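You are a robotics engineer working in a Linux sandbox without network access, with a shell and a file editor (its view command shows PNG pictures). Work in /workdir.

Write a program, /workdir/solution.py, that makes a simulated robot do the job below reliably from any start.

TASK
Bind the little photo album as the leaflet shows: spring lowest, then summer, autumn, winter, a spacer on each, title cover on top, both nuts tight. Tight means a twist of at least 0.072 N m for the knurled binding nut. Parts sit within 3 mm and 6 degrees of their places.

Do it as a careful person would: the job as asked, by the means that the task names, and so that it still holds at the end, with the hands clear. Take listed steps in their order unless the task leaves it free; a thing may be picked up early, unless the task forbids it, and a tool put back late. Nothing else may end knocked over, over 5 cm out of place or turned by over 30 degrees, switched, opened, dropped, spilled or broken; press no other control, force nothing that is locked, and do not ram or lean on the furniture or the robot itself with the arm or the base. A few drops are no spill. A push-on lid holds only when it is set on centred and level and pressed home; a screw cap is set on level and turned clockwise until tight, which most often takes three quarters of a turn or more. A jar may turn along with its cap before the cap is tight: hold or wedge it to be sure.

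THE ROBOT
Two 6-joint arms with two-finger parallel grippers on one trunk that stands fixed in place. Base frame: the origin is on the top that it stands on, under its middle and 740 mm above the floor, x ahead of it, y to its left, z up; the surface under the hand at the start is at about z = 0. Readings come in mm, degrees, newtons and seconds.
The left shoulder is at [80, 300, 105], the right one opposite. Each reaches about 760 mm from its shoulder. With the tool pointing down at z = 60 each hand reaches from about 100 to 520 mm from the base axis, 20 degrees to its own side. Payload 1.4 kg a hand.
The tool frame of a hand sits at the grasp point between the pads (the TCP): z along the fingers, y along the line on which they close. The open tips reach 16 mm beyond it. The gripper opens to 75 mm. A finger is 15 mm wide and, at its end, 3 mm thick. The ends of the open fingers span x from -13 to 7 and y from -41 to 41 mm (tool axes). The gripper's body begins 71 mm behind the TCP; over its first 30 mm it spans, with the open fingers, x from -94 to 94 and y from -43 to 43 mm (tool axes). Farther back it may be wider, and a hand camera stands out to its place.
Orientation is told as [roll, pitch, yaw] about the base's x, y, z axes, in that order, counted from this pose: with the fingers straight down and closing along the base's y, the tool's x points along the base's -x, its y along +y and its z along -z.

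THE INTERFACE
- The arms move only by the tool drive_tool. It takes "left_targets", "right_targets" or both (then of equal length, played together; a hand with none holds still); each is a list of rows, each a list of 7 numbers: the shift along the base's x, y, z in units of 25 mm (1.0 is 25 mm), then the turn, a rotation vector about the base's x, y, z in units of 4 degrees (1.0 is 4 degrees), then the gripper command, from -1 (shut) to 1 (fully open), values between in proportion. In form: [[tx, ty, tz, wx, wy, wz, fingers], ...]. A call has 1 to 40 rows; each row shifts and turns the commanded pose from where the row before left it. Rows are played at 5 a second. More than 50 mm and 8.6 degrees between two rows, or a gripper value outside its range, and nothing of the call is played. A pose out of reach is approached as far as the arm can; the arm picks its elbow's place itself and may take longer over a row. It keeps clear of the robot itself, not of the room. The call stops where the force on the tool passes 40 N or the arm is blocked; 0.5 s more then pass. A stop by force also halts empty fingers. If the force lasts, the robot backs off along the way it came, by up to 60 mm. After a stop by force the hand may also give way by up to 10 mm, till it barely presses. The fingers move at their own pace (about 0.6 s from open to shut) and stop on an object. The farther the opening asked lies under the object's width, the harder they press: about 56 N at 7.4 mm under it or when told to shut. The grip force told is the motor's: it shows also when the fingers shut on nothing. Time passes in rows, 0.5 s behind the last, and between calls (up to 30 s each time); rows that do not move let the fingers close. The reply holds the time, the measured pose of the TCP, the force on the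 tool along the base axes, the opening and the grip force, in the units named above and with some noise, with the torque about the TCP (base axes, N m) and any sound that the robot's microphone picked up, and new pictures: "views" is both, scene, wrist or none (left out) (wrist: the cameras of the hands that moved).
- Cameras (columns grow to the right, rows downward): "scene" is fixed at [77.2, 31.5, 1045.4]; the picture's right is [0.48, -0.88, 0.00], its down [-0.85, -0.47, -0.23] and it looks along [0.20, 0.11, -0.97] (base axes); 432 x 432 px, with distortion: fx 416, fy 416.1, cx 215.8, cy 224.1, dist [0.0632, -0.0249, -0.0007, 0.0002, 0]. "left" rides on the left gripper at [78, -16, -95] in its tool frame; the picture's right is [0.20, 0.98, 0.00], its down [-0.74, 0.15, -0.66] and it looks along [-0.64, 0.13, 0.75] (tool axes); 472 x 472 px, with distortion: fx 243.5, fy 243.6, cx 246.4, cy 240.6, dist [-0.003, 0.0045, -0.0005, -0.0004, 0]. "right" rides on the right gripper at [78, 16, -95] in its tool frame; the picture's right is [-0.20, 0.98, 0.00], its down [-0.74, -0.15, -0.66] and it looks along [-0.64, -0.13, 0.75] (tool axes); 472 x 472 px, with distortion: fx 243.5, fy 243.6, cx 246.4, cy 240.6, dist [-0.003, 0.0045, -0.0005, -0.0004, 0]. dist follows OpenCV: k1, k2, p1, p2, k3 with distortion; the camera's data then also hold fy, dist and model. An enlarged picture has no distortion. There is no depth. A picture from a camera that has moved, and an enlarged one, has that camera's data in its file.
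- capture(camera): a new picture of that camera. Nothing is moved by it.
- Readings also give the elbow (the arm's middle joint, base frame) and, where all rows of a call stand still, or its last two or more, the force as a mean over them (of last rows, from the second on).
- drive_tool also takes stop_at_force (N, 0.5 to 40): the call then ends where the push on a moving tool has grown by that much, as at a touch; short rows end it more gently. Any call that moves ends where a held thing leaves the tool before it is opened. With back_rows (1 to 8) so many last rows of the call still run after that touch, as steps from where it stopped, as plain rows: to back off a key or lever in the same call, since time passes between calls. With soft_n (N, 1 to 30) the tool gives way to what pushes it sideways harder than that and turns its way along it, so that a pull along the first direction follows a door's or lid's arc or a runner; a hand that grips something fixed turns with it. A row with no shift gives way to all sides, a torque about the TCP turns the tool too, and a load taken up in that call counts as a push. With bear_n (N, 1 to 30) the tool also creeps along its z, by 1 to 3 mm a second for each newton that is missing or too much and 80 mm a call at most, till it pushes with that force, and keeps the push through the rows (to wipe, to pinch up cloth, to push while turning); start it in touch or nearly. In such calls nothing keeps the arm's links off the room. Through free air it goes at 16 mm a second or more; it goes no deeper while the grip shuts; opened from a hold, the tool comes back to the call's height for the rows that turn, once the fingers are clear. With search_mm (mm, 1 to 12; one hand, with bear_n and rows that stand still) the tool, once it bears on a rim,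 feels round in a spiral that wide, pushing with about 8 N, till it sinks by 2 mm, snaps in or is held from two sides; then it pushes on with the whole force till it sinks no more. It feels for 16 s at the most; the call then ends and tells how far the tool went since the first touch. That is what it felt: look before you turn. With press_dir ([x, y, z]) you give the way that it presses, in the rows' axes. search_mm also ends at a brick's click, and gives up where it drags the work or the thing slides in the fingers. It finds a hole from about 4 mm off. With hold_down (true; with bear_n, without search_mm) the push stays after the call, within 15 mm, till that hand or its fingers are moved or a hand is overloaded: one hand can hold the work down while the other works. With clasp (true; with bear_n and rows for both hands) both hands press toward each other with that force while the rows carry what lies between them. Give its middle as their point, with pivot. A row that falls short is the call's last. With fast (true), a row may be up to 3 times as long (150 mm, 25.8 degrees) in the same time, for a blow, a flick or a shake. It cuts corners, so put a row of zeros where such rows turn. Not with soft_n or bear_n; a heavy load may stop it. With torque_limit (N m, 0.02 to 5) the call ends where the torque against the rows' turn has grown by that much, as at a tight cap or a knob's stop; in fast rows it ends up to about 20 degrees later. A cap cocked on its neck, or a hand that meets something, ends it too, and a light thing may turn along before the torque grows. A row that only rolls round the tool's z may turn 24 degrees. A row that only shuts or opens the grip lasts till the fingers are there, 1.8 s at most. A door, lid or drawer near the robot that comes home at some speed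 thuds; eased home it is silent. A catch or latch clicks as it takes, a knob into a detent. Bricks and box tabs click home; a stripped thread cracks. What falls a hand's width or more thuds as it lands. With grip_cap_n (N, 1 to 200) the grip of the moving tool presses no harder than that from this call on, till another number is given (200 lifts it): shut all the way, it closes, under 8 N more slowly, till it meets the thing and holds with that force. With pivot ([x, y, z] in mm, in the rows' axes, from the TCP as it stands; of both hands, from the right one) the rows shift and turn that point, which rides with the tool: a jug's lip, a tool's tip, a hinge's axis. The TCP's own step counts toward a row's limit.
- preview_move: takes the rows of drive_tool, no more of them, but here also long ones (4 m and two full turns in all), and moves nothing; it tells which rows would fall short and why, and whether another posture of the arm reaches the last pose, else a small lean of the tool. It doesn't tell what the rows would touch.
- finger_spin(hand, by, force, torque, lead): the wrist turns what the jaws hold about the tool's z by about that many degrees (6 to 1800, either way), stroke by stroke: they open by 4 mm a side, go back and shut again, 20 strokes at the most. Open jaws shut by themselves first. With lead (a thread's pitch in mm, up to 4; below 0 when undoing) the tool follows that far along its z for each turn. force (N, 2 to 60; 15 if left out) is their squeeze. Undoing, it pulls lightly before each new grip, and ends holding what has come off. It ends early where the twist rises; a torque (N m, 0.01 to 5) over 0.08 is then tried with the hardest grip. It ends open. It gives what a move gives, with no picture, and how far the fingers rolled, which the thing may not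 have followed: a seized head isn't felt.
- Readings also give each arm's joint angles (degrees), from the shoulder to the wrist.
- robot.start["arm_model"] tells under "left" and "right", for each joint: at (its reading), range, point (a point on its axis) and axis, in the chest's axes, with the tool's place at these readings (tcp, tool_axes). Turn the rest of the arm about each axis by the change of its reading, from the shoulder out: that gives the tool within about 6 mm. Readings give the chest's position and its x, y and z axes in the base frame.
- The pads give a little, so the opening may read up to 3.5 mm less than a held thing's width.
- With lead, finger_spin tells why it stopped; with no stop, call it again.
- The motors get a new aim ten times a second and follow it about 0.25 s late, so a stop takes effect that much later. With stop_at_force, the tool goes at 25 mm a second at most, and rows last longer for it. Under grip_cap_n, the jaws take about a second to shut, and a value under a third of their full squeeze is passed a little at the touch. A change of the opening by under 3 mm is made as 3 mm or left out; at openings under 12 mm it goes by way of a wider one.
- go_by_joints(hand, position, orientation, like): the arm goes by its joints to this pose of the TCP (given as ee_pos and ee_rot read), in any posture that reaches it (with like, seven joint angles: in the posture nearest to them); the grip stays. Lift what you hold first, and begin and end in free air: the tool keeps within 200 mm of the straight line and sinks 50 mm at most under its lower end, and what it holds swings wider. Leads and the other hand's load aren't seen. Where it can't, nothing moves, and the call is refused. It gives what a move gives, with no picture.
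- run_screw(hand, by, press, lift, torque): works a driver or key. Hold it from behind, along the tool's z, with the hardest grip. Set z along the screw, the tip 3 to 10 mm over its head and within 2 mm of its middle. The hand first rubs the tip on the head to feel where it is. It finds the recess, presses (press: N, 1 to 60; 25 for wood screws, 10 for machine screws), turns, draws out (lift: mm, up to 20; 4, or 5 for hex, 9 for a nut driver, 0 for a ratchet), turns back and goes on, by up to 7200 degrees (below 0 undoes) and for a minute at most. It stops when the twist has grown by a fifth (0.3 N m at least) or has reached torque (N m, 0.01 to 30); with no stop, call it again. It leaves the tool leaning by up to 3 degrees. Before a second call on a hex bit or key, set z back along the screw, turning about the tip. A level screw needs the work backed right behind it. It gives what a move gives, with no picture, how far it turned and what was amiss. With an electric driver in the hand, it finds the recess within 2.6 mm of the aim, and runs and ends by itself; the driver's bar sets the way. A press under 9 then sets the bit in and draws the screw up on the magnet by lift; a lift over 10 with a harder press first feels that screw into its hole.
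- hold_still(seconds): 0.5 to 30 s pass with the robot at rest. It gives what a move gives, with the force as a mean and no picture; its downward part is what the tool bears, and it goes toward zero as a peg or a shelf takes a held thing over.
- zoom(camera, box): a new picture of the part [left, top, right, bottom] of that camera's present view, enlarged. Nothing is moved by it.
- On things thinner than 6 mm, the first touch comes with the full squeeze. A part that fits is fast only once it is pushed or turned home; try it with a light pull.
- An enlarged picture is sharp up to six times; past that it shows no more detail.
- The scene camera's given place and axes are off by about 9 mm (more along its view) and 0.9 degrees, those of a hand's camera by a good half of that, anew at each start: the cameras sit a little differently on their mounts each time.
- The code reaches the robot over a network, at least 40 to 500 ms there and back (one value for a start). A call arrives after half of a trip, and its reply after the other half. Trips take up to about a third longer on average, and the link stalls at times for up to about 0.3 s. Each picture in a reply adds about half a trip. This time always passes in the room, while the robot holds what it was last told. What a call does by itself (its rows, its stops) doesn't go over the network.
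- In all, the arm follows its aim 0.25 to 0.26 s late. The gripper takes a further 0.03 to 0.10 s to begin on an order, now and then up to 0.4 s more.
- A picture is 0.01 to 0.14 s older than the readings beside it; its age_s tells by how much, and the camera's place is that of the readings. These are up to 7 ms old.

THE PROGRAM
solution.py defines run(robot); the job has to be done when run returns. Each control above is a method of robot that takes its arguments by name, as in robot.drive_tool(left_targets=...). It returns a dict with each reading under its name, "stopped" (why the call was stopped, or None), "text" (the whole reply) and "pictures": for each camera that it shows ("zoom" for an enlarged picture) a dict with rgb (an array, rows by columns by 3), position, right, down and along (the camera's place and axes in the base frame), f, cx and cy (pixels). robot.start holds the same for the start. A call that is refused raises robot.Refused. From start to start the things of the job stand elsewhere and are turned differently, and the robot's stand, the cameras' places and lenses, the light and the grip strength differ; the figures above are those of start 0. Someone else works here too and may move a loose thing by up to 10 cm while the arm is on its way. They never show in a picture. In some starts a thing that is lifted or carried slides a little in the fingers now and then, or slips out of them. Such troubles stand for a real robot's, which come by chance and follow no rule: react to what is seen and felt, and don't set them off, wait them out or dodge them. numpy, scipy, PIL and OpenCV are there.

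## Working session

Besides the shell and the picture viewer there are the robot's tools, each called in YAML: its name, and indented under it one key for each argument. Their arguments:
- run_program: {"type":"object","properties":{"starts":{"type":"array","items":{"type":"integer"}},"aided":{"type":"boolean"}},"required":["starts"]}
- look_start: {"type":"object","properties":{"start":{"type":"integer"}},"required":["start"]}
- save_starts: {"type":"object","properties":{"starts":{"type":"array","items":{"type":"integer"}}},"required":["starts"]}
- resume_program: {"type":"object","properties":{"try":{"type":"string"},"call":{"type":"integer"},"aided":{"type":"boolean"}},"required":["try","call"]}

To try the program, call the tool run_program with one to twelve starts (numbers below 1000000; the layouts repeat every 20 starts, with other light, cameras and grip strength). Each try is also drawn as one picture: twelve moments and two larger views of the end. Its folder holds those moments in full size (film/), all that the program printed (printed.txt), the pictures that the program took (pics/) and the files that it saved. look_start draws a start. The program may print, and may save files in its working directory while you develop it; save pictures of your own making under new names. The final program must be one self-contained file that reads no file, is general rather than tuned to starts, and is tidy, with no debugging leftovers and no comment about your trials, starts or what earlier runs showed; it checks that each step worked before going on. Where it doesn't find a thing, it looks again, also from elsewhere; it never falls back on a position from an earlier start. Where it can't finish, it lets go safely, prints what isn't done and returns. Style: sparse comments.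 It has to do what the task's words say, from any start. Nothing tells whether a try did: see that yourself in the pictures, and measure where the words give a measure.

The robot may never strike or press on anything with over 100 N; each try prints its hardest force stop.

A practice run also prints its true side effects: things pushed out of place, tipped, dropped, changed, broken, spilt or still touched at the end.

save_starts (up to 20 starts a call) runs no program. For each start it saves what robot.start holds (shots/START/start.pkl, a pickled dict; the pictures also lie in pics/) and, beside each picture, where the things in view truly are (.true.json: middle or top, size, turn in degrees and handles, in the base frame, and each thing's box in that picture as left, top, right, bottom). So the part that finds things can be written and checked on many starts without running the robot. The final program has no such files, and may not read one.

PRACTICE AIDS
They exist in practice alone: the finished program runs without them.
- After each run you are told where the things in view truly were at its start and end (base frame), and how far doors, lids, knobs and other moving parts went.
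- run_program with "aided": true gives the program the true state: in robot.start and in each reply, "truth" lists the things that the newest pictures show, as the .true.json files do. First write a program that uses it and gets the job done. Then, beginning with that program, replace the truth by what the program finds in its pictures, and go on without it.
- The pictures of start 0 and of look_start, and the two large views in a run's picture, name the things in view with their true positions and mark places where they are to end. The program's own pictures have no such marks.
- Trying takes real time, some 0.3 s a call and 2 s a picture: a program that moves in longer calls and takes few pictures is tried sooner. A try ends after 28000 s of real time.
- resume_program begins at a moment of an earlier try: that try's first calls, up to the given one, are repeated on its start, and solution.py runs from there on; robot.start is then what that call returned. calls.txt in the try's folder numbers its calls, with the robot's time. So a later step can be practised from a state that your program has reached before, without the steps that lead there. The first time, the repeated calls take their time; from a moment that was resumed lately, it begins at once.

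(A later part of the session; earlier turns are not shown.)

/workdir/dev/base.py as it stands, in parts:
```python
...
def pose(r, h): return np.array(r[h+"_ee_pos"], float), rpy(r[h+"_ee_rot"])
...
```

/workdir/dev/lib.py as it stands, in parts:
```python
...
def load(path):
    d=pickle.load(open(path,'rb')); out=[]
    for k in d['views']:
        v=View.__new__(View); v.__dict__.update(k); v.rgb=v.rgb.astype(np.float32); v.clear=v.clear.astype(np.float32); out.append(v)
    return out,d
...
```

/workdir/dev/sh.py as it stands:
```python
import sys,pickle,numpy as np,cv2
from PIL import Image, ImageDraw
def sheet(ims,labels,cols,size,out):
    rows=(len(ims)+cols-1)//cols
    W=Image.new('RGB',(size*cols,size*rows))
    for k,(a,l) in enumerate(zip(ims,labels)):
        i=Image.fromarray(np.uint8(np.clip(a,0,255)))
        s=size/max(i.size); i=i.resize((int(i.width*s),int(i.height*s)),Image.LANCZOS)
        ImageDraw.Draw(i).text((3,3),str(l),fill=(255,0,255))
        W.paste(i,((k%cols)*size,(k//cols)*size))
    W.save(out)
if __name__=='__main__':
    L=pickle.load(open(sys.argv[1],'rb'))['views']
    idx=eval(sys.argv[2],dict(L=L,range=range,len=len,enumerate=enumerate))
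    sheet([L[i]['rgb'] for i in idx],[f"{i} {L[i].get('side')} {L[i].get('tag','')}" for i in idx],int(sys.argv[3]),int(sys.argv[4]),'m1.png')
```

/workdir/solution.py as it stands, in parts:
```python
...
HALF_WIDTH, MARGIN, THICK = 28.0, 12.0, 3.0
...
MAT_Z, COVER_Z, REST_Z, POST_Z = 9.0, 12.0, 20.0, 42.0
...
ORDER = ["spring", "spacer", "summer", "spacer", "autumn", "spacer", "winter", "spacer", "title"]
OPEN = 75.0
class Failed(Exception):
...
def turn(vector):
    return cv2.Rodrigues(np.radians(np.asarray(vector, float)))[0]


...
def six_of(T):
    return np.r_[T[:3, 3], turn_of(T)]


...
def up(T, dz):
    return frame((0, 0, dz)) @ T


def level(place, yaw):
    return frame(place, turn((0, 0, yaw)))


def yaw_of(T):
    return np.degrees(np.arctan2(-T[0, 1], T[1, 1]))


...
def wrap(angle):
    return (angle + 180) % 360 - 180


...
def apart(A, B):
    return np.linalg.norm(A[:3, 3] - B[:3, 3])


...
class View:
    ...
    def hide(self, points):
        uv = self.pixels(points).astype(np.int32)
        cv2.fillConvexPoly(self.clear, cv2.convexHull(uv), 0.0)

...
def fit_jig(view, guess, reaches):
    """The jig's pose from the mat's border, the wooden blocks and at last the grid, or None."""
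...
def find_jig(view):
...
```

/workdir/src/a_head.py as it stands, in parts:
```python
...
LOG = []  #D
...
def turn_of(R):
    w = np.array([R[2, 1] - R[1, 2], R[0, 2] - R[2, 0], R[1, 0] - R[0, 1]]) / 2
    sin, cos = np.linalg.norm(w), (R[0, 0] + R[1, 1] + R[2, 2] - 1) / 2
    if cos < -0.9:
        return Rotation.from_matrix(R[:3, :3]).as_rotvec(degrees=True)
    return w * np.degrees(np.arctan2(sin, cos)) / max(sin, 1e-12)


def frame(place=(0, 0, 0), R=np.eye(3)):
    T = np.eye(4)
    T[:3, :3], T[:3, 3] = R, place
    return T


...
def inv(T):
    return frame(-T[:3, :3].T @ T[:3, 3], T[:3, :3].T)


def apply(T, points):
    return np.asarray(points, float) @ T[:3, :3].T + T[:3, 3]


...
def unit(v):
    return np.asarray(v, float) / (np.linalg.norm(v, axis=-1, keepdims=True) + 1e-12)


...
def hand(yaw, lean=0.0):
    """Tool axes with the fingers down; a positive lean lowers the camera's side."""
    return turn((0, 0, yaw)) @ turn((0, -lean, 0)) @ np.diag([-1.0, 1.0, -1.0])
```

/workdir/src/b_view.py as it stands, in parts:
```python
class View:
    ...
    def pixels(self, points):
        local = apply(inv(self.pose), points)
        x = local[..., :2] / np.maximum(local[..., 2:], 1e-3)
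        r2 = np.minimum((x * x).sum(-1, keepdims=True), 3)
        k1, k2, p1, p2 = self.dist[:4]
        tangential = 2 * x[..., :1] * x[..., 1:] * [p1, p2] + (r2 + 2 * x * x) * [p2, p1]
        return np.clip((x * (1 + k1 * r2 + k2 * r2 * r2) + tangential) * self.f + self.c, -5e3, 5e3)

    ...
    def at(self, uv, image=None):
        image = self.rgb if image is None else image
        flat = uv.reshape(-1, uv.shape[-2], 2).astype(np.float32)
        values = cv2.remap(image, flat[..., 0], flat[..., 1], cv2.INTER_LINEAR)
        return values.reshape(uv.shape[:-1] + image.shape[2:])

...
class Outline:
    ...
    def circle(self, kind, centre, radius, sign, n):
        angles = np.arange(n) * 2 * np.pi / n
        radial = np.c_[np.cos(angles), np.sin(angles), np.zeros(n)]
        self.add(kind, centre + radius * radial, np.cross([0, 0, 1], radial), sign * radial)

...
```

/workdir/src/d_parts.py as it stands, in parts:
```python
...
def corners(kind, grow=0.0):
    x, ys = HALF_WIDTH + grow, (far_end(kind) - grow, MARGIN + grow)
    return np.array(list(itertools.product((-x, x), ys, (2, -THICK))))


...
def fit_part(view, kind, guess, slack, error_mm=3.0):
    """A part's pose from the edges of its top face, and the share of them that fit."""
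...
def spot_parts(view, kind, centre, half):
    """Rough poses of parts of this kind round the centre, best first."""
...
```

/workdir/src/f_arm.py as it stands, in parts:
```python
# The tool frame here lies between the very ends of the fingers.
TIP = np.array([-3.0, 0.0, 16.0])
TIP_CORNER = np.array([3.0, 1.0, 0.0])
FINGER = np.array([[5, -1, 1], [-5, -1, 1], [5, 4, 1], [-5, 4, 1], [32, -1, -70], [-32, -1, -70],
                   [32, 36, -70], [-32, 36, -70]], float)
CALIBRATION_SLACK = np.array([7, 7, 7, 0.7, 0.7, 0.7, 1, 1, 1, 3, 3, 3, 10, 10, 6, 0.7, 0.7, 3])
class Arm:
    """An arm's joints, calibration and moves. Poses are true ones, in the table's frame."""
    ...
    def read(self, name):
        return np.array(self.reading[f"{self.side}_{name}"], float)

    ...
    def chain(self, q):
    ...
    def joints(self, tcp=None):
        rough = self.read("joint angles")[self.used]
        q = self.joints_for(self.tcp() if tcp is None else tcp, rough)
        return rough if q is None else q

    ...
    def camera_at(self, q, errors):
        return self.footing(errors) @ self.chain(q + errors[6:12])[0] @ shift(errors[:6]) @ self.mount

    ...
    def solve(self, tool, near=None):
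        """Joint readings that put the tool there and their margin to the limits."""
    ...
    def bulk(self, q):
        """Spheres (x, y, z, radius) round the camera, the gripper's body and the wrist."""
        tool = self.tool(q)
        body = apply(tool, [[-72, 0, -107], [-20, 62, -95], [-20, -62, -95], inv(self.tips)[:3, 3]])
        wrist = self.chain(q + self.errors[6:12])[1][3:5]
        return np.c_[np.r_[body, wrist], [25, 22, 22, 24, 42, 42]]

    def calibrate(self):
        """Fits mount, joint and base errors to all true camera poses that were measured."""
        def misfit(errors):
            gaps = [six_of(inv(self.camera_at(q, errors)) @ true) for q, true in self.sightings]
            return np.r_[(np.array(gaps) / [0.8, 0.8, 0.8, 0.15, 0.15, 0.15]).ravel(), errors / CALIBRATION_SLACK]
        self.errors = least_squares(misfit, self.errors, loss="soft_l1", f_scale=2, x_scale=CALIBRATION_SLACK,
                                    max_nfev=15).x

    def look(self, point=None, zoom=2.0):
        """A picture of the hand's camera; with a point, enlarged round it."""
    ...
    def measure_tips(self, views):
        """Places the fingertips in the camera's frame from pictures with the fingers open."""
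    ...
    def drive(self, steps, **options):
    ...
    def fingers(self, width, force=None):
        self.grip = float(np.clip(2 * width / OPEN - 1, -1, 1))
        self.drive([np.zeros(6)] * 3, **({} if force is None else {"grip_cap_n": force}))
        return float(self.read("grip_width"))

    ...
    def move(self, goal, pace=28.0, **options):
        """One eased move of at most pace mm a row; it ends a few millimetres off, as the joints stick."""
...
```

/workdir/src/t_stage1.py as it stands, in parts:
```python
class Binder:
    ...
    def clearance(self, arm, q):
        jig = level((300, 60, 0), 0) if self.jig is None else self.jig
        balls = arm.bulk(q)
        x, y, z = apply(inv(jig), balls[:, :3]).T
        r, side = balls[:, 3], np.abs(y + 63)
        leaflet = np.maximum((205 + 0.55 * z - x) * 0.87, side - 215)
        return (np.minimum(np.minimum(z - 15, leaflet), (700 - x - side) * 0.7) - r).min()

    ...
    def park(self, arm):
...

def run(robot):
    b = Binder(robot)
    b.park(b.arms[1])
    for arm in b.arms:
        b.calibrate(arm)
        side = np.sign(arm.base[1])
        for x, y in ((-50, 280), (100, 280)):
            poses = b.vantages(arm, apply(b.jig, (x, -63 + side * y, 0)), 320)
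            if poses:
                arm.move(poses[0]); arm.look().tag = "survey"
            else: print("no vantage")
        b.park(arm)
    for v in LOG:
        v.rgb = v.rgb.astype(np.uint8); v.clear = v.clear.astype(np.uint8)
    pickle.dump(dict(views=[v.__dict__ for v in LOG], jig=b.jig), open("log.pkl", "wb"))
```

```bash
cd /workdir/src; python3 - <<'E'
s=open('t_stage1.py').read()
i=s.index('def run(robot)')
open('t_base.py','w').write(s[:i])
E
cat > t_exp2.py <<'E'
def dump(**more):
    for v in LOG:
        v.rgb = v.rgb.astype(np.uint8); v.clear = v.clear.astype(np.uint8)
    pickle.dump(dict(views=[v.__dict__ for v in LOG], **more), open("log.pkl", "wb"))

def stairs(arm):
    out = []
    for d in [0.15] * 8 + [-0.15] * 16 + [0.15] * 12 + [0, 0]:
        q = arm.joints()
        a, c = arm.chain(q)[0], arm.chain(q + d * np.array([1, 1, 1, 2, 2, 2]))[0]
        arm.drive([np.r_[c[:3, 3] - a[:3, 3], turn_of(c @ inv(a))], np.zeros(6)])
        out.append(np.r_[d, arm.joints(), arm.read("force")])
    return np.array(out)

def run(robot):
    b = Binder(robot)
    b.park(b.arms[1])
    for arm in b.arms:
        b.calibrate(arm)
        b.park(arm)
    L, R = b.arms
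    st = []
    for arm, other in ((L, R), (R, L)):
        sg = np.sign(arm.base[1])
        arm.move(frame((300, sg * 60, 130), hand(0, 0)))
        arm.drive([np.zeros(6)] * 2)
        st.append(stairs(arm))
        tool = arm.tool()
        point = apply(tool, (0, -sg * 38, -10))
        best = None
        for lean, dist, sw in itertools.product((45, 35, 25, 15), (260, 300), (0, 15, -15)):
            Rr = hand(sg * 90 + sw, lean)
            camera = frame(R=Rr) @ inv(other.tips)
            ray = camera[:3, :3] @ unit([0, -0.42, 1])
            t = frame(point - dist * ray - camera[:3, 3], Rr)
            q, m = other.solve(t)
            if m > 3 and b.clearance(other, q) > 15:
                best = t; print("lean", lean, dist, sw); break
        other.move(best)
        other.drive([np.zeros(6)] * 2)
        for z in (1.01, 5):
            v = other.look(point, z); v.other = arm.tool(); v.other_width = arm.read("grip_width"); v.tag = "finger"
            v.other_cam = arm.camera_at(arm.joints(), arm.errors); v.other_mount = arm.mount
        b.park(other)
        b.park(arm)
    dump(jig=b.jig, stairs=st)
E
cat a_head.py b_view.py c_jig.py d_parts.py f_arm.py t_base.py t_exp2.py | grep -v 'print("sight"\|print("jig match' > ../solution.py
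```

```text
(no output)
```

run_program:
  starts: [0]

```text
start 0: the program crashed; ended at 88 s after 43 calls; force stops 0; side effects: none; picture: runs/007_start0/film.png
truly, at the start (base frame, mm): green album page middle [319.0, -167.0, 20.0], turned -92.0 degrees; spacer strip middle [417.0, 200.0, 19.0], turned -90.0 degrees; yellow album page middle [459.0, 411.0, 20.0], turned -83.0 degrees; spacer strip middle [417.0, 142.0, 19.0], turned -90.0 degrees; orange album page middle [406.0, -171.0, 20.0], turned -92.0 degrees; spacer strip middle [417.0, 84.0, 19.0], turned -90.0 degrees; blue album page middle [373.0, 401.0, 20.0], turned -83.0 degrees; spacer strip middle [417.0, 26.0, 19.0], turned -90.0 degrees; title cover middle [287.0, 391.0, 19.0], turned -83.0 degrees; knurled binding nut middle [232.0, -114.0, 15.0], turned 55.0 degrees; knurled binding nut middle [218.0, -219.0, 15.0], turned 35.0 degrees; blue craft board middle [319.0, -167.0, 9.0], turned -92.0 degrees; blue craft board middle [373.0, 401.0, 9.0], turned -83.0 degrees; blue craft board middle [342.0, 113.0, 9.0], turned -90.0 degrees; back cover middle [302.0, 113.0, 26.0], turned -90.0 degrees; leaflet middle [606.0, 106.0, 133.0], turned -90.0 degrees
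truly, at the end (base frame, mm): green album page middle [319.0, -167.0, 20.0], turned -92.0 degrees; spacer strip middle [417.0, 200.0, 19.0], turned -90.0 degrees; yellow album page middle [459.0, 411.0, 20.0], turned -83.0 degrees; spacer strip middle [417.0, 142.0, 19.0], turned -90.0 degrees; orange album page middle [406.0, -171.0, 20.0], turned -92.0 degrees; spacer strip middle [417.0, 84.0, 19.0], turned -90.0 degrees; blue album page middle [373.0, 401.0, 20.0], turned -83.0 degrees; spacer strip middle [417.0, 26.0, 19.0], turned -90.0 degrees; title cover middle [287.0, 391.0, 19.0], turned -83.0 degrees; knurled binding nut middle [232.0, -114.0, 15.0], turned 55.0 degrees; knurled binding nut middle [218.0, -219.0, 15.0], turned 35.0 degrees; blue craft board middle [319.0, -167.0, 9.0], turned -92.0 degrees; blue craft board middle [373.0, 401.0, 9.0], turned -83.0 degrees; back cover middle [302.0, 113.0, 26.0], turned -90.0 degrees; blue craft board middle [342.0, 113.0, 9.0], turned -90.0 degrees
left [ -5.23   4.77   2.24   0.27  -0.27  -0.12   0.21  -0.3    0.01  -1.09   1.52   1.72 -11.61   9.81  -2.61   0.02  -0.26  -2.02]
tips left [12.46 -4.25 -6.54] [-0.1   0.55  0.1  -0.6 ] [ 74.87 173.25 376.57 227.5 ]
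right [  6.85   4.61  -5.18  -0.17   0.3    0.05  -0.15  -0.25  -0.12  -0.09   0.66   1.63 -26.82   9.77  -2.33  -0.58  -0.45  -1.41]
tips right [-0.06 -3.19  2.07] [ 0.08  0.45 -0.07 -0.42] [ 95.14 247.5  360.91 203.  ]
Traceback (most recent call last):
  File "solution.py", line 705, in run
    arm.move(frame((300, sg * 60, 130), hand(0, 0)))
    ~~~~~~~~^^^^^^^^^^^^^^^^^^^^^^^^^^^^^^^^^^^^^^^^
  File "solution.py", line 597, in move
    way = self.route(goal)
  File "solution.py", line 585, in route
    raise Failed(f"the {self.side} arm cannot reach {np.round(goal[:3, 3])}")
<run_path>.Failed: the left arm cannot reach [300.  60. 130.]
```

```bash
cd /workdir/src; sed -i 's/(300, sg \* 60, 130)/(300, sg * 90, 75)/' t_exp2.py
cat a_head.py b_view.py c_jig.py d_parts.py f_arm.py t_base.py t_exp2.py | grep -v 'print("sight"\|print("jig match' > ../solution.py
```

```text
(no output)
```

run_program:
  starts: [0]

```text
start 0: the program ran to its end; ended at 238 s after 135 calls; force stops 0; side effects: none; picture: runs/008_start0/film.png
truly, at the start (base frame, mm): green album page middle [319.0, -167.0, 20.0], turned -92.0 degrees; spacer strip middle [417.0, 200.0, 19.0], turned -90.0 degrees; yellow album page middle [459.0, 411.0, 20.0], turned -83.0 degrees; spacer strip middle [417.0, 142.0, 19.0], turned -90.0 degrees; orange album page middle [406.0, -171.0, 20.0], turned -92.0 degrees; spacer strip middle [417.0, 84.0, 19.0], turned -90.0 degrees; blue album page middle [373.0, 401.0, 20.0], turned -83.0 degrees; spacer strip middle [417.0, 26.0, 19.0], turned -90.0 degrees; title cover middle [287.0, 391.0, 19.0], turned -83.0 degrees; knurled binding nut middle [232.0, -114.0, 15.0], turned 55.0 degrees; knurled binding nut middle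 [218.0, -219.0, 15.0], turned 35.0 degrees; blue craft board middle [319.0, -167.0, 9.0], turned -92.0 degrees; blue craft board middle [373.0, 401.0, 9.0], turned -83.0 degrees; blue craft board middle [342.0, 113.0, 9.0], turned -90.0 degrees; back cover middle [302.0, 113.0, 26.0], turned -90.0 degrees; leaflet middle [606.0, 106.0, 133.0], turned -90.0 degrees
truly, at the end (base frame, mm): green album page middle [319.0, -167.0, 20.0], turned -92.0 degrees; spacer strip middle [417.0, 200.0, 19.0], turned -90.0 degrees; yellow album page middle [459.0, 411.0, 20.0], turned -83.0 degrees; spacer strip middle [417.0, 142.0, 19.0], turned -90.0 degrees; orange album page middle [406.0, -171.0, 20.0], turned -92.0 degrees; spacer strip middle [417.0, 84.0, 19.0], turned -90.0 degrees; blue album page middle [373.0, 401.0, 20.0], turned -83.0 degrees; spacer strip middle [417.0, 26.0, 19.0], turned -90.0 degrees; title cover middle [287.0, 391.0, 19.0], turned -83.0 degrees; knurled binding nut middle [232.0, -114.0, 15.0], turned 55.0 degrees; knurled binding nut middle [218.0, -219.0, 15.0], turned 35.0 degrees; blue craft board middle [319.0, -167.0, 9.0], turned -92.0 degrees; blue craft board middle [373.0, 401.0, 9.0], turned -83.0 degrees; back cover middle [302.0, 113.0, 26.0], turned -90.0 degrees; blue craft board middle [342.0, 113.0, 9.0], turned -90.0 degrees
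left [ -4.96   4.68   2.93   0.26  -0.27  -0.12   0.21  -0.37  -0.09  -1.02   1.43   1.65 -11.74   9.95  -2.18   0.13  -0.22  -1.94]
tips left [12.49 -4.25 -6.58] [-0.09  0.54  0.1  -0.59] [ 74.83 173.25 376.65 227.5 ]
right [  6.97   4.68  -5.11  -0.18   0.3    0.05  -0.15  -0.28  -0.15  -0.07   0.68   1.6  -26.92   9.88  -2.38  -0.59  -0.43  -1.42]
tips right [-0.09 -3.18  2.05] [ 0.05  0.31 -0.05 -0.29] [ 95.2  247.75 360.93 203.  ]
lean 45 260 0
lean 45 260 0
```

```bash
cd /workdir; cat > dev/fing.py <<'E'
from lib import *
import matplotlib; matplotlib.use('Agg'); import matplotlib.pyplot as plt
V,d=load('runs/008_start0/log.pkl')
fig,ax=plt.subplots(2,4,figsize=(17,9))
k=0
for v in V:
    if getattr(v,'tag','')!='finger' or v.zoom<2: continue
    sg=-1 if v.side=='right' else 1
    x,z=np.meshgrid(np.arange(-25,25,.1),np.arange(-40,10,.1))
    p=apply(v.other,np.stack([x,0*x+sg*(v.other_width/2+1),z],-1))
    im=v.at(v.pixels(p))
    ax[k,0].imshow(np.uint8(255*(np.clip(im/255,0,1))**.6),extent=(-25,25,10,-40)); ax[k,0].grid(alpha=.3)
    ax[k,1].imshow(np.uint8(255*(v.rgb/255)**.6))
    print(v.side, apply(inv(v.other),v.pose[:3,3]), 'cam in tool',apply(inv(v.other),v.other_cam[:3,3]))
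    k+=1
for k,st in enumerate(d['stairs']):
    q=st[:,1:7]; ax[k,2].plot((q-q[0])/[1,1,1,2,2,2],'.-'); ax[k,2].plot(np.cumsum(st[:,0])-st[0,0],'k'); ax[k,2].legend('123456')
    ax[k,3].plot(st[:,7:])
plt.tight_layout(); plt.savefig('m1.png',dpi=90)
E
python3 dev/fing.py
```

```text
Traceback (most recent call last):
  File "/workdir/dev/fing.py", line 2, in <module>
    import matplotlib; matplotlib.use('Agg'); import matplotlib.pyplot as plt
    ^^^^^^^^^^^^^^^^^
ModuleNotFoundError: No module named 'matplotlib'
```

View /workdir/m1.png

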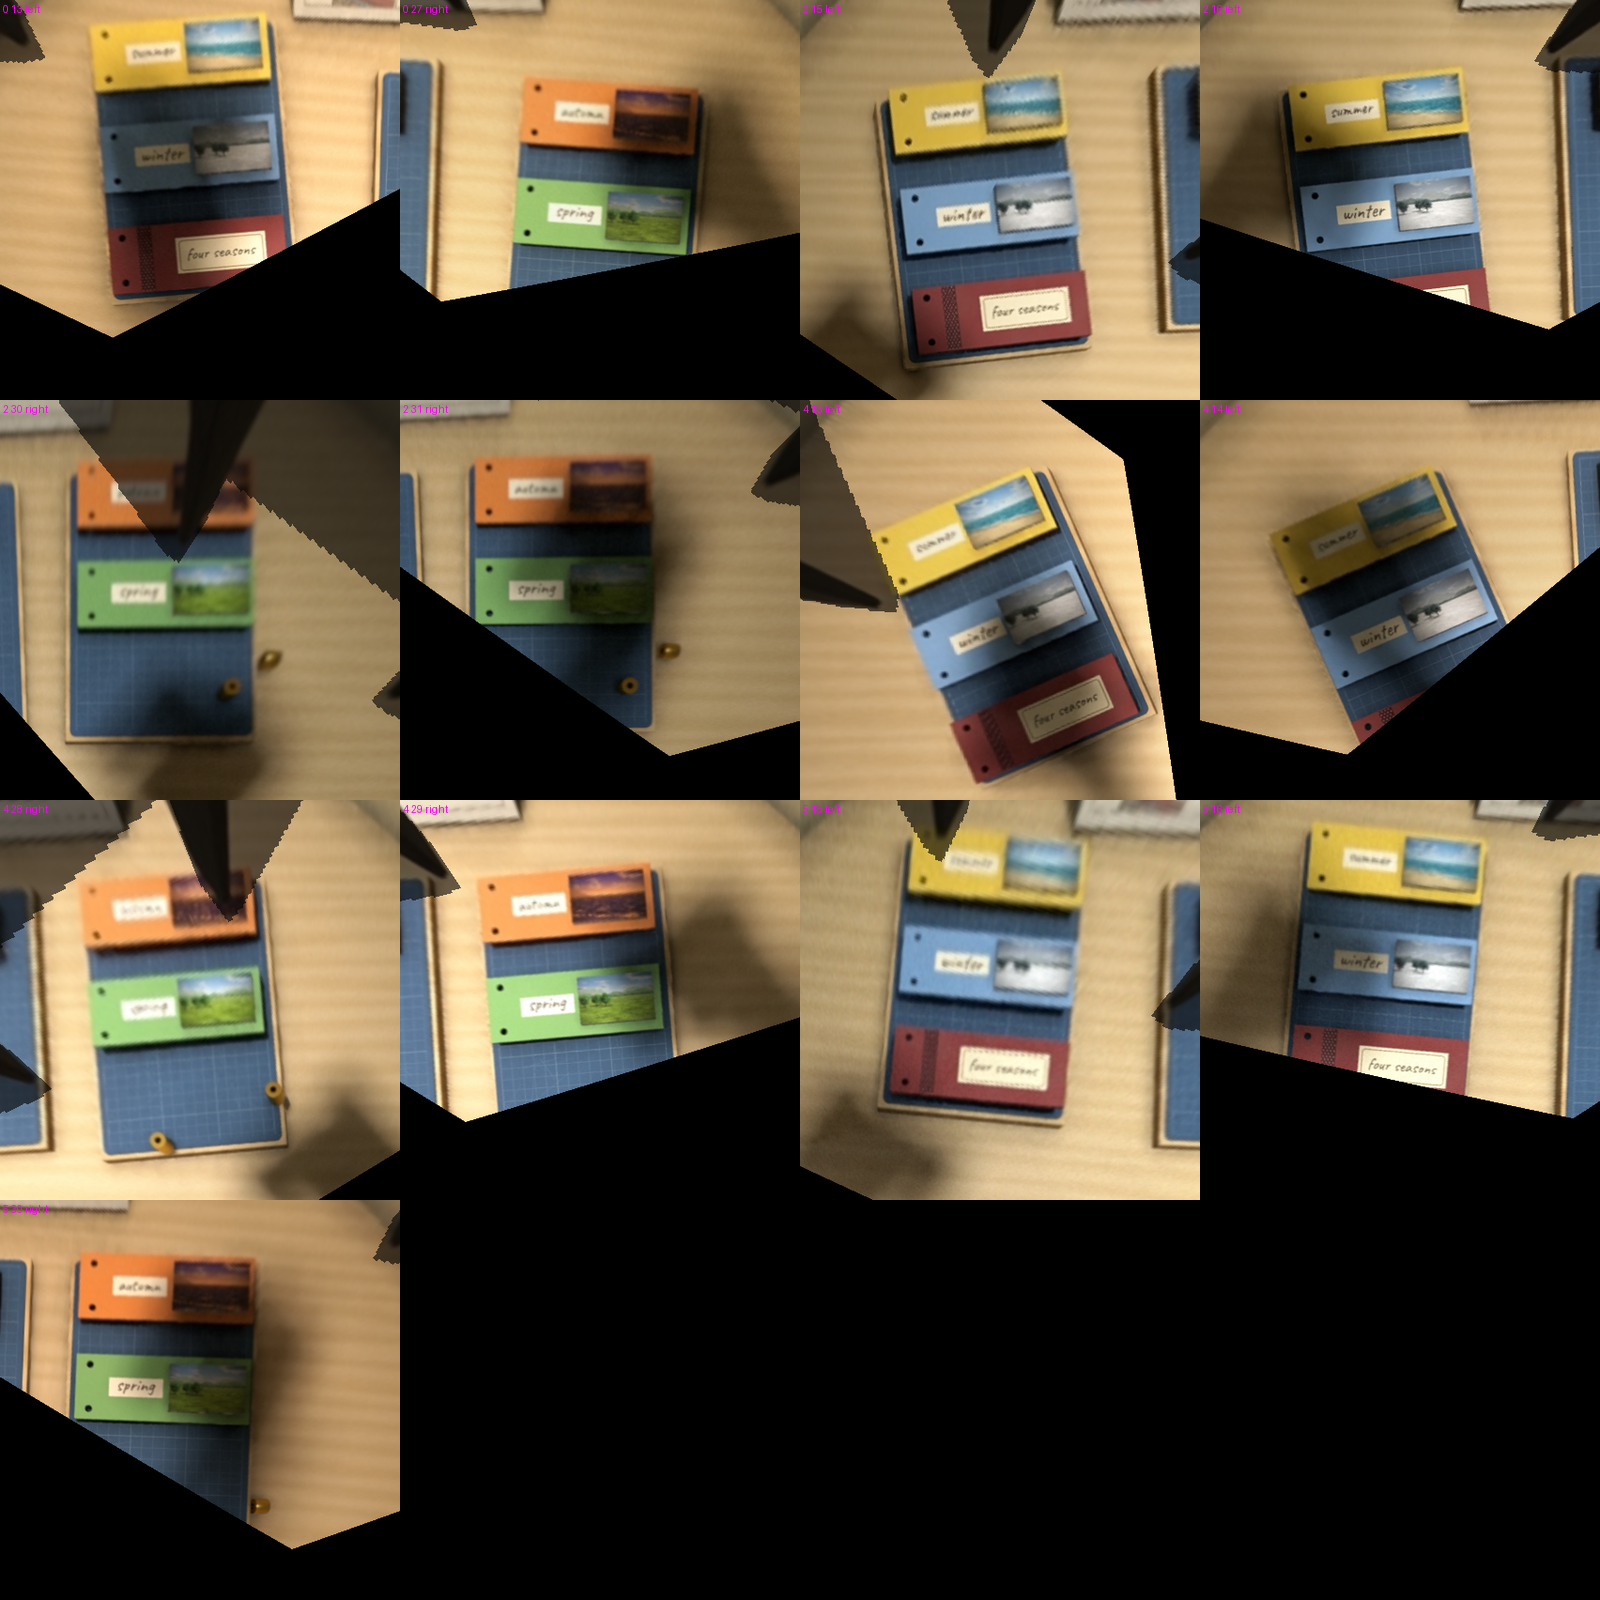

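```bash
cd /workdir; cat >> dev/lib.py <<'E'
COLS=[(255,0,0),(0,160,0),(0,0,255),(255,140,0),(160,0,200),(0,170,170),(0,0,0),(120,120,120)]
def plot(Y,size=400):
    Y=np.array(Y,float); Y=Y.reshape(len(Y),-1); im=np.full((size,size,3),255,np.uint8); lo,hi=Y.min(),Y.max()
    for j in range(Y.shape[1]):
        p=np.c_[np.linspace(10,size-10,len(Y)),size-15-(Y[:,j]-lo)/(hi-lo+1e-9)*(size-30)].astype(np.int32)
        cv2.polylines(im,[p],False,COLS[j%8],1,cv2.LINE_AA)
        for a in p: cv2.circle(im,tuple(a),1,COLS[j%8],-1)
    cv2.putText(im,f'{hi:.2f}',(size-70,14),0,.45,(0,0,0)); cv2.putText(im,f'{lo:.2f}',(size-70,size-3),0,.45,(0,0,0))
    return im
E
cat > dev/fing.py <<'E'
from lib import *
V,d=load('runs/008_start0/log.pkl')
ims=[]
for v in V:
    if getattr(v,'tag','')!='finger' or v.zoom<2: continue
    sg=-1 if v.side=='right' else 1
    x,z=np.meshgrid(np.arange(-25,25,.125),np.arange(-40,10,.125))
    p=apply(v.other,np.stack([x,0*x+sg*(v.other_width/2+1),z],-1))
    im=255*(v.at(v.pixels(p))/255)**.6
    im[::40]=im[::40]*.7+(60,0,0); im[:,::40]=im[:,::40]*.7+(60,0,0); im[320]=(0,255,0); im[:,200]=(0,255,0)
    ims+=[im,255*(v.rgb/255)**.6]
    print(v.side, apply(inv(v.other),v.pose[:3,3]), 'cam in tool',apply(inv(v.other),v.other_cam[:3,3]))
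for k,st in enumerate(d['stairs']):
    q=st[:,1:7]; ims.append(plot(np.c_[(q-q[0])/[1,1,1,2,2,2],np.cumsum(st[:,0])-st[0,0]])); ims.append(plot(st[:,7:]))
sheet(ims,range(8),4,400,'m1.png')
E
python3 dev/fing.py
```

```text
right [  20.08 -266.63 -136.45] cam in tool [  68.34  -11.02 -103.93]
left [  25.27  269.38 -135.13] cam in tool [  80.61   19.88 -112.76]
```

View /workdir/m1.png

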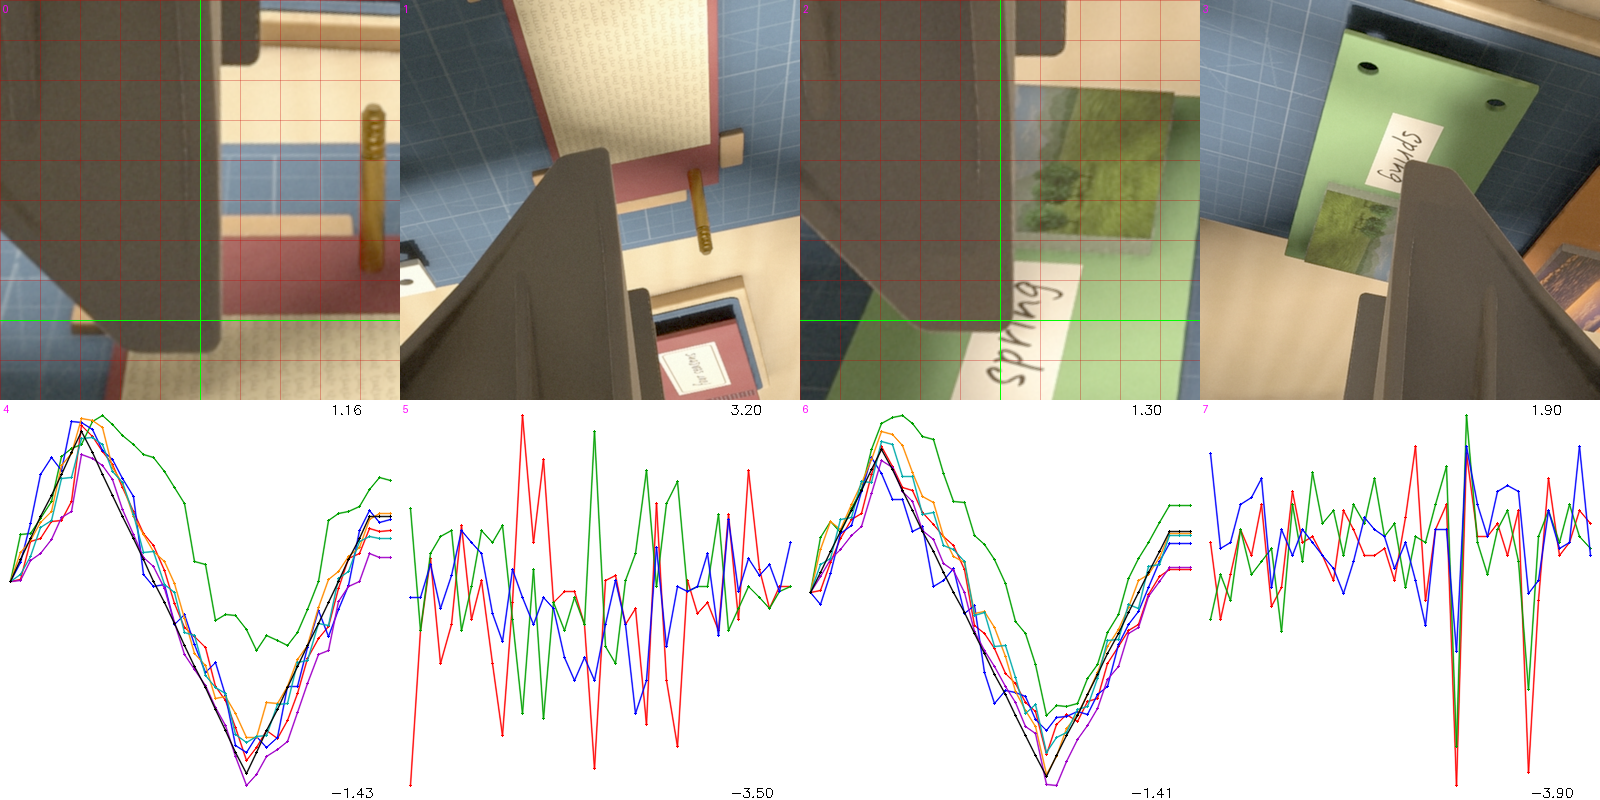

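```bash
cd /workdir; cat > dev/st.py <<'E'
from lib import *
V,d=load('runs/008_start0/log.pkl')
class R: pass
r=R(); r.start=pickle.load(open('shots/0/start.pkl','rb'))
ims=[]
for side,st in zip(('left','right'),d['stairs']):
    a=Arm(r,side); P=np.array([a.chain(q)[0][:3,3] for q in st[:,1:7]])
    C=[P[0]]
    for k in range(1,len(st)):
        q=st[k-1,1:7]; C.append(C[-1]+a.chain(q+st[k,0]*np.array([1,1,1,2,2,2]))[0][:3,3]-a.chain(q)[0][:3,3])
    C=np.array(C); ims+=[plot(np.c_[P-P[0],C-P[0]],600),plot(P-C,600)]
sheet(ims,range(4),4,400,'m1.png')
E
python3 dev/st.py; sed -n 45,50p runs/008_start0/calls.txt | cut -c1-250
```

```text
45 95.2 s drive_tool
46 96.5 s drive_tool
47 97.8 s drive_tool
48 99.0 s drive_tool
49 100.3 s drive_tool
50 101.6 s drive_tool
```

View /workdir/m1.png

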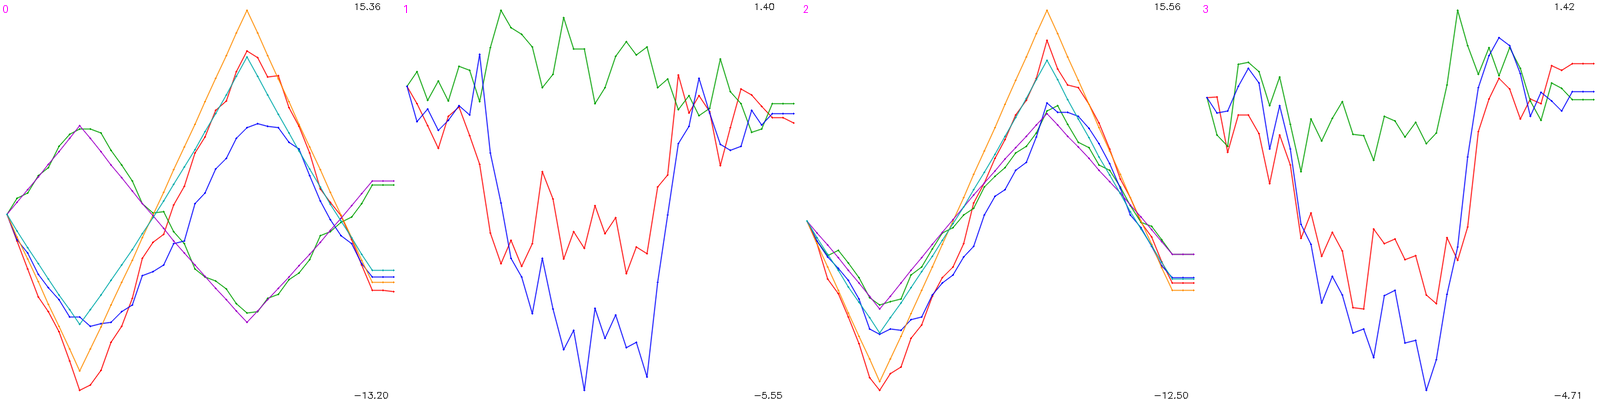

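```bash
cd /workdir/src; python3 - <<'E'
s=open('f_arm.py').read()
s=s.replace('''TIP = np.array([-3.0, 0.0, 16.0])
TIP_CORNER = np.array([3.0, 1.0, 0.0])
FINGER = np.array([[5, -1, 1], [-5, -1, 1], [5, 4, 1], [-5, 4, 1], [32, -1, -70], [-32, -1, -70],
                   [32, 36, -70], [-32, 36, -70]], float)''','''TIP = np.array([0.0, 0.0, 16.0])
TIP_CORNER = np.array([5.5, 1.0, -0.5])
FINGER = np.array([[7.5, -1, 1.5], [-7, -1, 1.5], [7.5, 4, 1.5], [-7, 4, 1.5], [9, -1, -70], [-45, -1, -70],
                   [9, 36, -70], [-45, 36, -70]], float)''')
s+='''
    def nudge(self, goal, gain=0.8, **options):
        """Part of the way to a pose close by; turns too small to matter are left out."""
        at = self.tool()
        twist = turn_of(goal @ inv(at))
        twist *= np.clip(np.linalg.norm(twist) / 0.6, 0.3, 1)
        return self.move(frame(at[:3, 3] + gain * (goal - at)[:3, 3], turn(gain * twist) @ at[:3, :3]), 4, **options)

    def settle(self, goal, tolerance=1.0, tries=5):
        for _ in range(tries):
            at = self.tool()
            print("      settle", six_of(inv(level(goal[:3, 3], 0)) @ at)[:3], turn_of(at @ inv(goal)))  #D
            if apart(at, goal) < tolerance and np.linalg.norm(turn_of(goal @ inv(at))) < tolerance:
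                return True
            self.nudge(goal)
        return False
'''
open('f_arm.py','w').write(s)
E
cat > g_cell.py <<'E'
SAFE_Z = 80.0


class Cell:
    """Both arms at the table: getting about, calibrating and finding things."""

    def __init__(self, robot):
        self.arms = [Arm(robot, "left"), Arm(robot, "right")]
        self.jig, self.busy = None, None
        self.known = {kind: [] for kind in [*TINTS, "nut"]}

    def clearance(self, arm, q):
        """The hand's distance from the table, the leaflet and the walls."""
        jig = level((300, 60, 0), 0) if self.jig is None else self.jig
        balls = arm.bulk(q)
        x, y, z = apply(inv(jig), balls[:, :3]).T
        side = np.abs(y + 63)
        leaflet = np.maximum((205 + 0.55 * z - x) * 0.87, side - 215)
        return (np.minimum(np.minimum(z - 15, leaflet), (700 - x - side) * 0.7) - balls[:, 3]).min()

    def ease(self, arm, tools):
        """The least margin to the joints' limits over these poses; below zero if one is barred."""
        least = 99.0
        for tool in tools:
            q, margin = arm.solve(tool)
            if margin < 0 or self.clearance(arm, q) < 3:
                return -1.0
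            least = min(least, margin)
        return least

    def vantages(self, arm, point, distance, swings=(0, 45, -45, 90, -90)):
        found = []
        for swing, lean in itertools.product(swings, (-10, 5, 20, 35, 50)):
            R = hand(arm.azimuth(point) + swing, lean)
            camera = frame(R=R) @ inv(arm.tips)
            ray = camera[:3, :3] @ unit([0, -0.42, 1])
            tool = frame(point - distance * ray - camera[:3, 3], R)
            if tool[2, 3] < 65 or np.linalg.norm(tool[:2, 3] - arm.base[:2]) < 150:
                continue
            q, margin = arm.solve(tool)
            if margin > 4 and self.clearance(arm, q) > 15:
                found.append((np.degrees(np.arccos(-ray[2])) + 0.08 * abs(swing), tool))
        return [tool for _, tool in sorted(found, key=lambda f: f[0])]

    def rise(self, arm, height=SAFE_Z):
        at = arm.tool()
        while at[2, 3] < height - 6 and arm.solve(up(at, height - at[2, 3]), arm.joints())[1] < 0:
            height -= 8
        if at[2, 3] < height - 6:
            arm.move(up(at, height - at[2, 3]), 14)

    def travel(self, arm, goal):
        """Up, across and down, with the other arm out of the way."""
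        if self.busy not in (None, arm):
            self.park(self.busy)
        self.busy, at = arm, arm.tool()
        if np.linalg.norm((goal - at)[:2, 3]) > 20 or np.linalg.norm(turn_of(goal @ inv(at))) > 12:
            self.rise(arm)
            if not arm.move(up(goal, max(0, SAFE_Z - goal[2, 3])), 20):
                raise Failed(f"the {arm.side} arm was stopped on its way")
        if apart(arm.tool(), goal) > (3 if goal[2, 3] < SAFE_Z else 15):
            arm.move(goal, 12)

    def park(self, arm):
        for azimuth in np.sign(arm.base[1]) * np.array([60, 45, 30, 15, 0]):
            pose = frame(arm.base + turn((0, 0, azimuth)) @ [220, 0, 150], hand(azimuth, 10))
            q, margin = arm.solve(pose)
            if margin > 2 and self.clearance(arm, q) > 30:
                break
        self.rise(arm)
        arm.move(pose)
        self.busy = None

    def sight(self, arm, view, search=False):
        """Adds the camera's true pose, as the jig tells it, to the arm's calibration."""
        seen = find_jig(view) if search else fit_jig(view, self.jig, (14, 8, 5, 3, 2, 1.5))
        print("sight", view.n, arm.side, getattr(view, "info", None), None if seen is None or self.jig is None else six_of(inv(self.jig) @ seen))  #D
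        if seen is None:
            return False
        if self.jig is None:
            self.jig = level(seen[:3, 3] * [1, 1, 0], yaw_of(seen))
        arm.sightings.append((view.q, self.jig @ inv(seen) @ view.pose))
        arm.calibrate()
        return True

    def calibrate(self, arm):
        side = np.sign(arm.base[1])
        rows = (-63, -63 + side * 70, -63 + side * 140)
        spots = [np.array([320, side * y, 0]) for y in (80, 250, -80)]
        if self.jig is not None:
            spots = [apply(self.jig, (20, y, 0)) for y in rows] + spots
        for spot in spots:
            poses = self.vantages(arm, spot, 330)
            if poses:
                self.travel(arm, poses[0])
                if self.sight(arm, arm.look(), True):
                    break
        else:
            raise Failed("the jig was not found")
        close = []
        for swing, distance, x in ((0, 230, 50), (50, 260, -10), (90, 210, 20), (-50, 260, 60), (-90, 210, 0),
                                   (0, 300, 10)):
            for y in rows:
                poses = self.vantages(arm, apply(self.jig, (x, y, 0)), distance, (swing,))
                if poses:
                    self.travel(arm, poses[0])
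                    self.sight(arm, arm.look())
                    close.append(arm.look(arm.tool()[:3, 3], 2))
                    break
        if len(arm.sightings) < 3 or not arm.measure_tips(close):
            raise Failed(f"the {arm.side} arm could not be calibrated")

    def note(self, kind, pose):
        self.forget(kind, pose)
        self.known[kind].append(pose)

    def forget(self, kind, pose):
        self.known[kind] = [p for p in self.known[kind] if kind in ("spacer", "nut") and apart(p, pose) > 12]

    def scan(self, view, kind, centre, half):
        """Parts of this kind that lie round the centre and are not on the posts."""
        found = []
        for score, guess in spot_parts(view, kind, np.r_[centre[:2], REST_Z], half):
            pose, share = fit_part(view, kind, guess, np.array([3, 3, 4, 1.5, 1.5, 4]))
            if share > 0.72 and np.linalg.norm((pose - self.jig)[:2, 3]) > 15:
                print("   found", kind, view.n, six_of(inv(self.jig) @ pose), round(float(score), 2), view.info)  #D
                if all(apart(pose, other) > 12 for other in found):
                    found.append(pose)
                if kind != "spacer":
                    break
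        return found

    def survey(self, spot, kinds):
        """Looks at a spot on the table from the best vantage and notes what lies round it."""
        arms = sorted(self.arms, key=lambda arm: np.linalg.norm(spot - arm.base) - 60 * (arm is self.busy))
        for arm, distance in itertools.product(arms, (300, 260, 340)):
            poses = self.vantages(arm, spot, distance)
            if poses:
                self.travel(arm, poses[0])
                view = arm.look()
                for kind in kinds:
                    for pose in self.scan(view, kind, spot, 200):
                        self.note(kind, pose)
                return

    def locate(self, kind, wanted, near=None):
        """Where a part of this kind lies; looks about till one is seen."""
        spots = [(60, -63), (20, -340), (20, 220), (-60, -300), (110, -340), (-60, 220), (120, 220),
                 (-90, -63), (20, -200), (20, 90), (20, -460), (20, 340)]
        spots = [apply(self.jig, (x, y, 0)) for x, y in spots]
        if near is not None:
            spots = [near * [1, 1, 0]] + sorted(spots, key=lambda spot: np.linalg.norm(spot - near))
        else:
            spots.sort(key=lambda spot: sum(np.linalg.norm(spot - s) < 1 for s in self.surveyed))
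        for spot in spots:
            if self.known[kind]:
                break
            self.surveyed.append(spot)
            self.survey(spot, [k for k in wanted if k == "spacer" or not self.known[k]])
        if not self.known[kind]:
            raise Failed(f"no {kind} was found")
        return min(self.known[kind], key=lambda pose: apart(pose, self.jig))
E
sed -i 's/        self.jig, self.busy = None, None/        self.jig, self.busy, self.surveyed = None, None, []/' g_cell.py
cat > h_stack.py <<'E'
PART_GRIP_N = 18
ON_REST = np.array([5, 5, 4, 1.5, 1.5, 4])
IN_HAND = np.array([2, 4, 3, 6, 3, 3])


class Lost(Exception):
    """The thing is not where it was taken to be; near is where to look first."""

    def __init__(self, near):
        self.near = near[:3, 3]


class Stacker(Cell):
    """Puts the pages, spacers and the cover on the posts."""

    def seat(self, layer, jig=None):
        return (self.jig if jig is None else jig) @ frame((0, 0, COVER_Z + THICK * (layer + 1)))

    def plan_grip(self, kind, part, layer):
        """The arm and the tool's pose on the part that reach both its place and the posts."""
        options = []
        for arm, yaw, lean, back in itertools.product(self.arms, (-90, 90), (0, 8, 15, 22, 30, -8, -15, -22),
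                                                      (0,) if kind == "spacer" else (0, 20, 40, 60)):
            cost = 0.25 * abs(lean) + 0.3 * back
            if options and cost - 12 > min(options)[0]:
                continue
            grip = frame((0, -back, -THICK / 2), hand(yaw, lean)) @ frame((0, 0, 4.5))
            ends = [part @ grip, self.seat(layer) @ grip]
            margin = self.ease(arm, ends + [up(end, SAFE_Z + 5 - end[2, 3]) for end in ends])
            if margin > 3:
                options.append((cost - min(margin, 12), len(options), arm, grip, (yaw, lean, back, margin)))
        if not options:
            raise Failed(f"the {kind} is out of reach")
        print("plan", kind, min(options)[2].side, min(options)[4])  #D
        return min(options)[2:4]

    def refit(self, view, kind, part):
        pose, share = fit_part(view, kind, part, ON_REST, 5)
        print("   refit", view.n, view.info, six_of(inv(part) @ pose))  #D
        if share > 0.65:
            return pose
        for pose in self.scan(view, kind, part[:3, 3], 110):
            if apart(pose, part) < 20:
                flipped = kind == "spacer" and abs(wrap(yaw_of(pose) - yaw_of(part))) > 90
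                return pose @ level((0, 0, 0), 180 * flipped)
        raise Lost(part)

    def pick(self, arm, kind, part, grip):
        """Takes the part by its long edges; gives its pose in the tool's frame."""
        arm.grip = 0.9
        self.travel(arm, up(part @ grip, 35))
        part = self.refit(arm.look(), kind, part)
        arm.move(up(part @ grip, 12), 8)
        for _ in range(3):
            part = self.refit(arm.look(), kind, part)
            error = six_of(inv(part) @ arm.tool() @ inv(grip))
            print("   grip error", error)  #D
            if (np.abs(error) < [1.5, 2, 0.9, 2, 1.5, 1.5]).all():
                break
            if np.linalg.norm(error[:2]) > 4:
                arm.settle(up(part @ grip, 10), 2)
            arm.settle(part @ grip, 0.9)
        width = arm.fingers(0, PART_GRIP_N)
        held = inv(arm.tool()) @ part
        print("   width", width, arm.read("grip_force"))  #D
        if abs(width - 2 * HALF_WIDTH + 1) > 3:
            raise Lost(part)
        arm.move(up(arm.tool(), 25), 6)
        return self.in_hand(arm.look(), kind, held)

    def in_hand(self, view, kind, held):
        for error_mm in (2, 5):
            pose, share = fit_part(view, kind, view.tool @ held, IN_HAND, error_mm)
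            print("   in hand", view.n, view.info, six_of(inv(view.tool @ held) @ pose))  #D
            if share > 0.65:
                return inv(view.tool) @ pose
        raise Lost(view.tool)

    def track_jig(self, view, jig):
        for reaches in ((3, 2, 1.5), (8, 5, 3, 2, 1.5)):
            seen = fit_jig(view, jig, reaches)
            print("   jig", view.n, view.info, None if seen is None else six_of(inv(jig) @ seen))  #D
            if seen is not None:
                return seen
        raise Failed("the jig is out of sight")

    def observe(self, arm, kind, held, jig):
        view = arm.look()
        held = self.in_hand(view, kind, held)
        view.hide(apply(view.tool @ held, corners(kind, 2)))
        jig = self.track_jig(view, jig)
        offset = six_of(inv(jig) @ view.tool @ held)
        print("   offset", offset, arm.read("force"))  #D
        return held, jig, offset

    def thread(self, arm, kind, held, layer):
        """Brings the holes over the posts and lowers the part on them."""
        jig, touch = self.jig, POST_Z + THICK

        def goal(z):
            return jig @ frame((0, 0, z)) @ inv(held)

        self.travel(arm, goal(touch + 16))
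        for _ in range(12):
            held, jig, offset = self.observe(arm, kind, held, jig)
            miss = np.linalg.norm(offset[:2]) + abs(offset[5]) * 0.3
            if offset[2] < touch - 2.5 and miss < 1.6:
                break
            if miss < 0.9 and offset[2] < touch + 4.5 or miss < 1.4 and offset[2] < touch + 0.5:
                arm.nudge(goal(offset[2] - 5.5), 0.9)
            else:
                arm.settle(goal(touch + 2.5), 0.7, 4)
        else:
            raise Failed(f"the {kind} did not go on the posts")
        under = (arm.tool() - arm.tool() @ held)[2, 3]
        low = COVER_Z + THICK * layer + max(THICK, -under) + 1
        for _ in range(4):
            z = (inv(jig) @ arm.tool() @ held)[2, 3]
            if z < low + 1.2:
                break
            arm.nudge(goal(max(low, z - 14)), 0.9)
        self.observe(arm, kind, held, jig)  #D
        arm.fingers(68)
        arm.move(up(arm.tool(), POST_Z + 12 - arm.tool()[2, 3]), 8)
        view = arm.look()
        jig = self.track_jig(view, jig)
        pose, share = fit_part(view, kind, self.seat(layer, jig), IN_HAND, 3)
        print("   seated", view.n, view.info, six_of(inv(self.seat(layer, jig)) @ pose))  #D

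    def stack(self, layer):
        kind, near = ORDER[layer], None
        for _ in range(4):
            part = self.locate(kind, set(ORDER[layer:]), near)
            self.forget(kind, part)
            if kind == "spacer" and abs(wrap(yaw_of(part) - yaw_of(self.jig))) > 90:
                part = part @ level((0, 0, 0), 180)
            arm, grip = self.plan_grip(kind, part, layer)
            try:
                return self.thread(arm, kind, self.pick(arm, kind, part, grip), layer)
            except Lost as lost:
                print("LOST", kind)  #D
                near = lost.near
                arm.fingers(OPEN)
        raise Failed(f"the {kind} could not be put on")
E
cat > t_run.py <<'E'
def dump(**more):
    for v in LOG:
        v.rgb = v.rgb.astype(np.uint8); v.clear = v.clear.astype(np.uint8)
    pickle.dump(dict(views=[v.__dict__ for v in LOG], **more), open("log.pkl", "wb"))

def run(robot):
    b = Stacker(robot)
    try:
        b.park(b.arms[1])
        for arm in b.arms:
            b.calibrate(arm)
        for layer in range(3):
            b.stack(layer)
    finally:
        dump(jig=b.jig)
        print("\n" * 30)
E
cat > ../build.sh <<'E'
#!/bin/bash
cd /workdir/src
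python3 - "$@" <<'P'
import sys,glob
files=sorted(glob.glob('[a-i]_*.py'))+[sys.argv[1]]
open('../solution.py','w').write('\n\n\n'.join(open(f).read().strip('\n') for f in files)+'\n')
P
python3 -m py_compile ../solution.py
E
chmod +x ../build.sh; ../build.sh t_run.py; sed -i "s/\[a-g\]/[a-i]/" ../dev/lib.py
```

```text
(no output)
```

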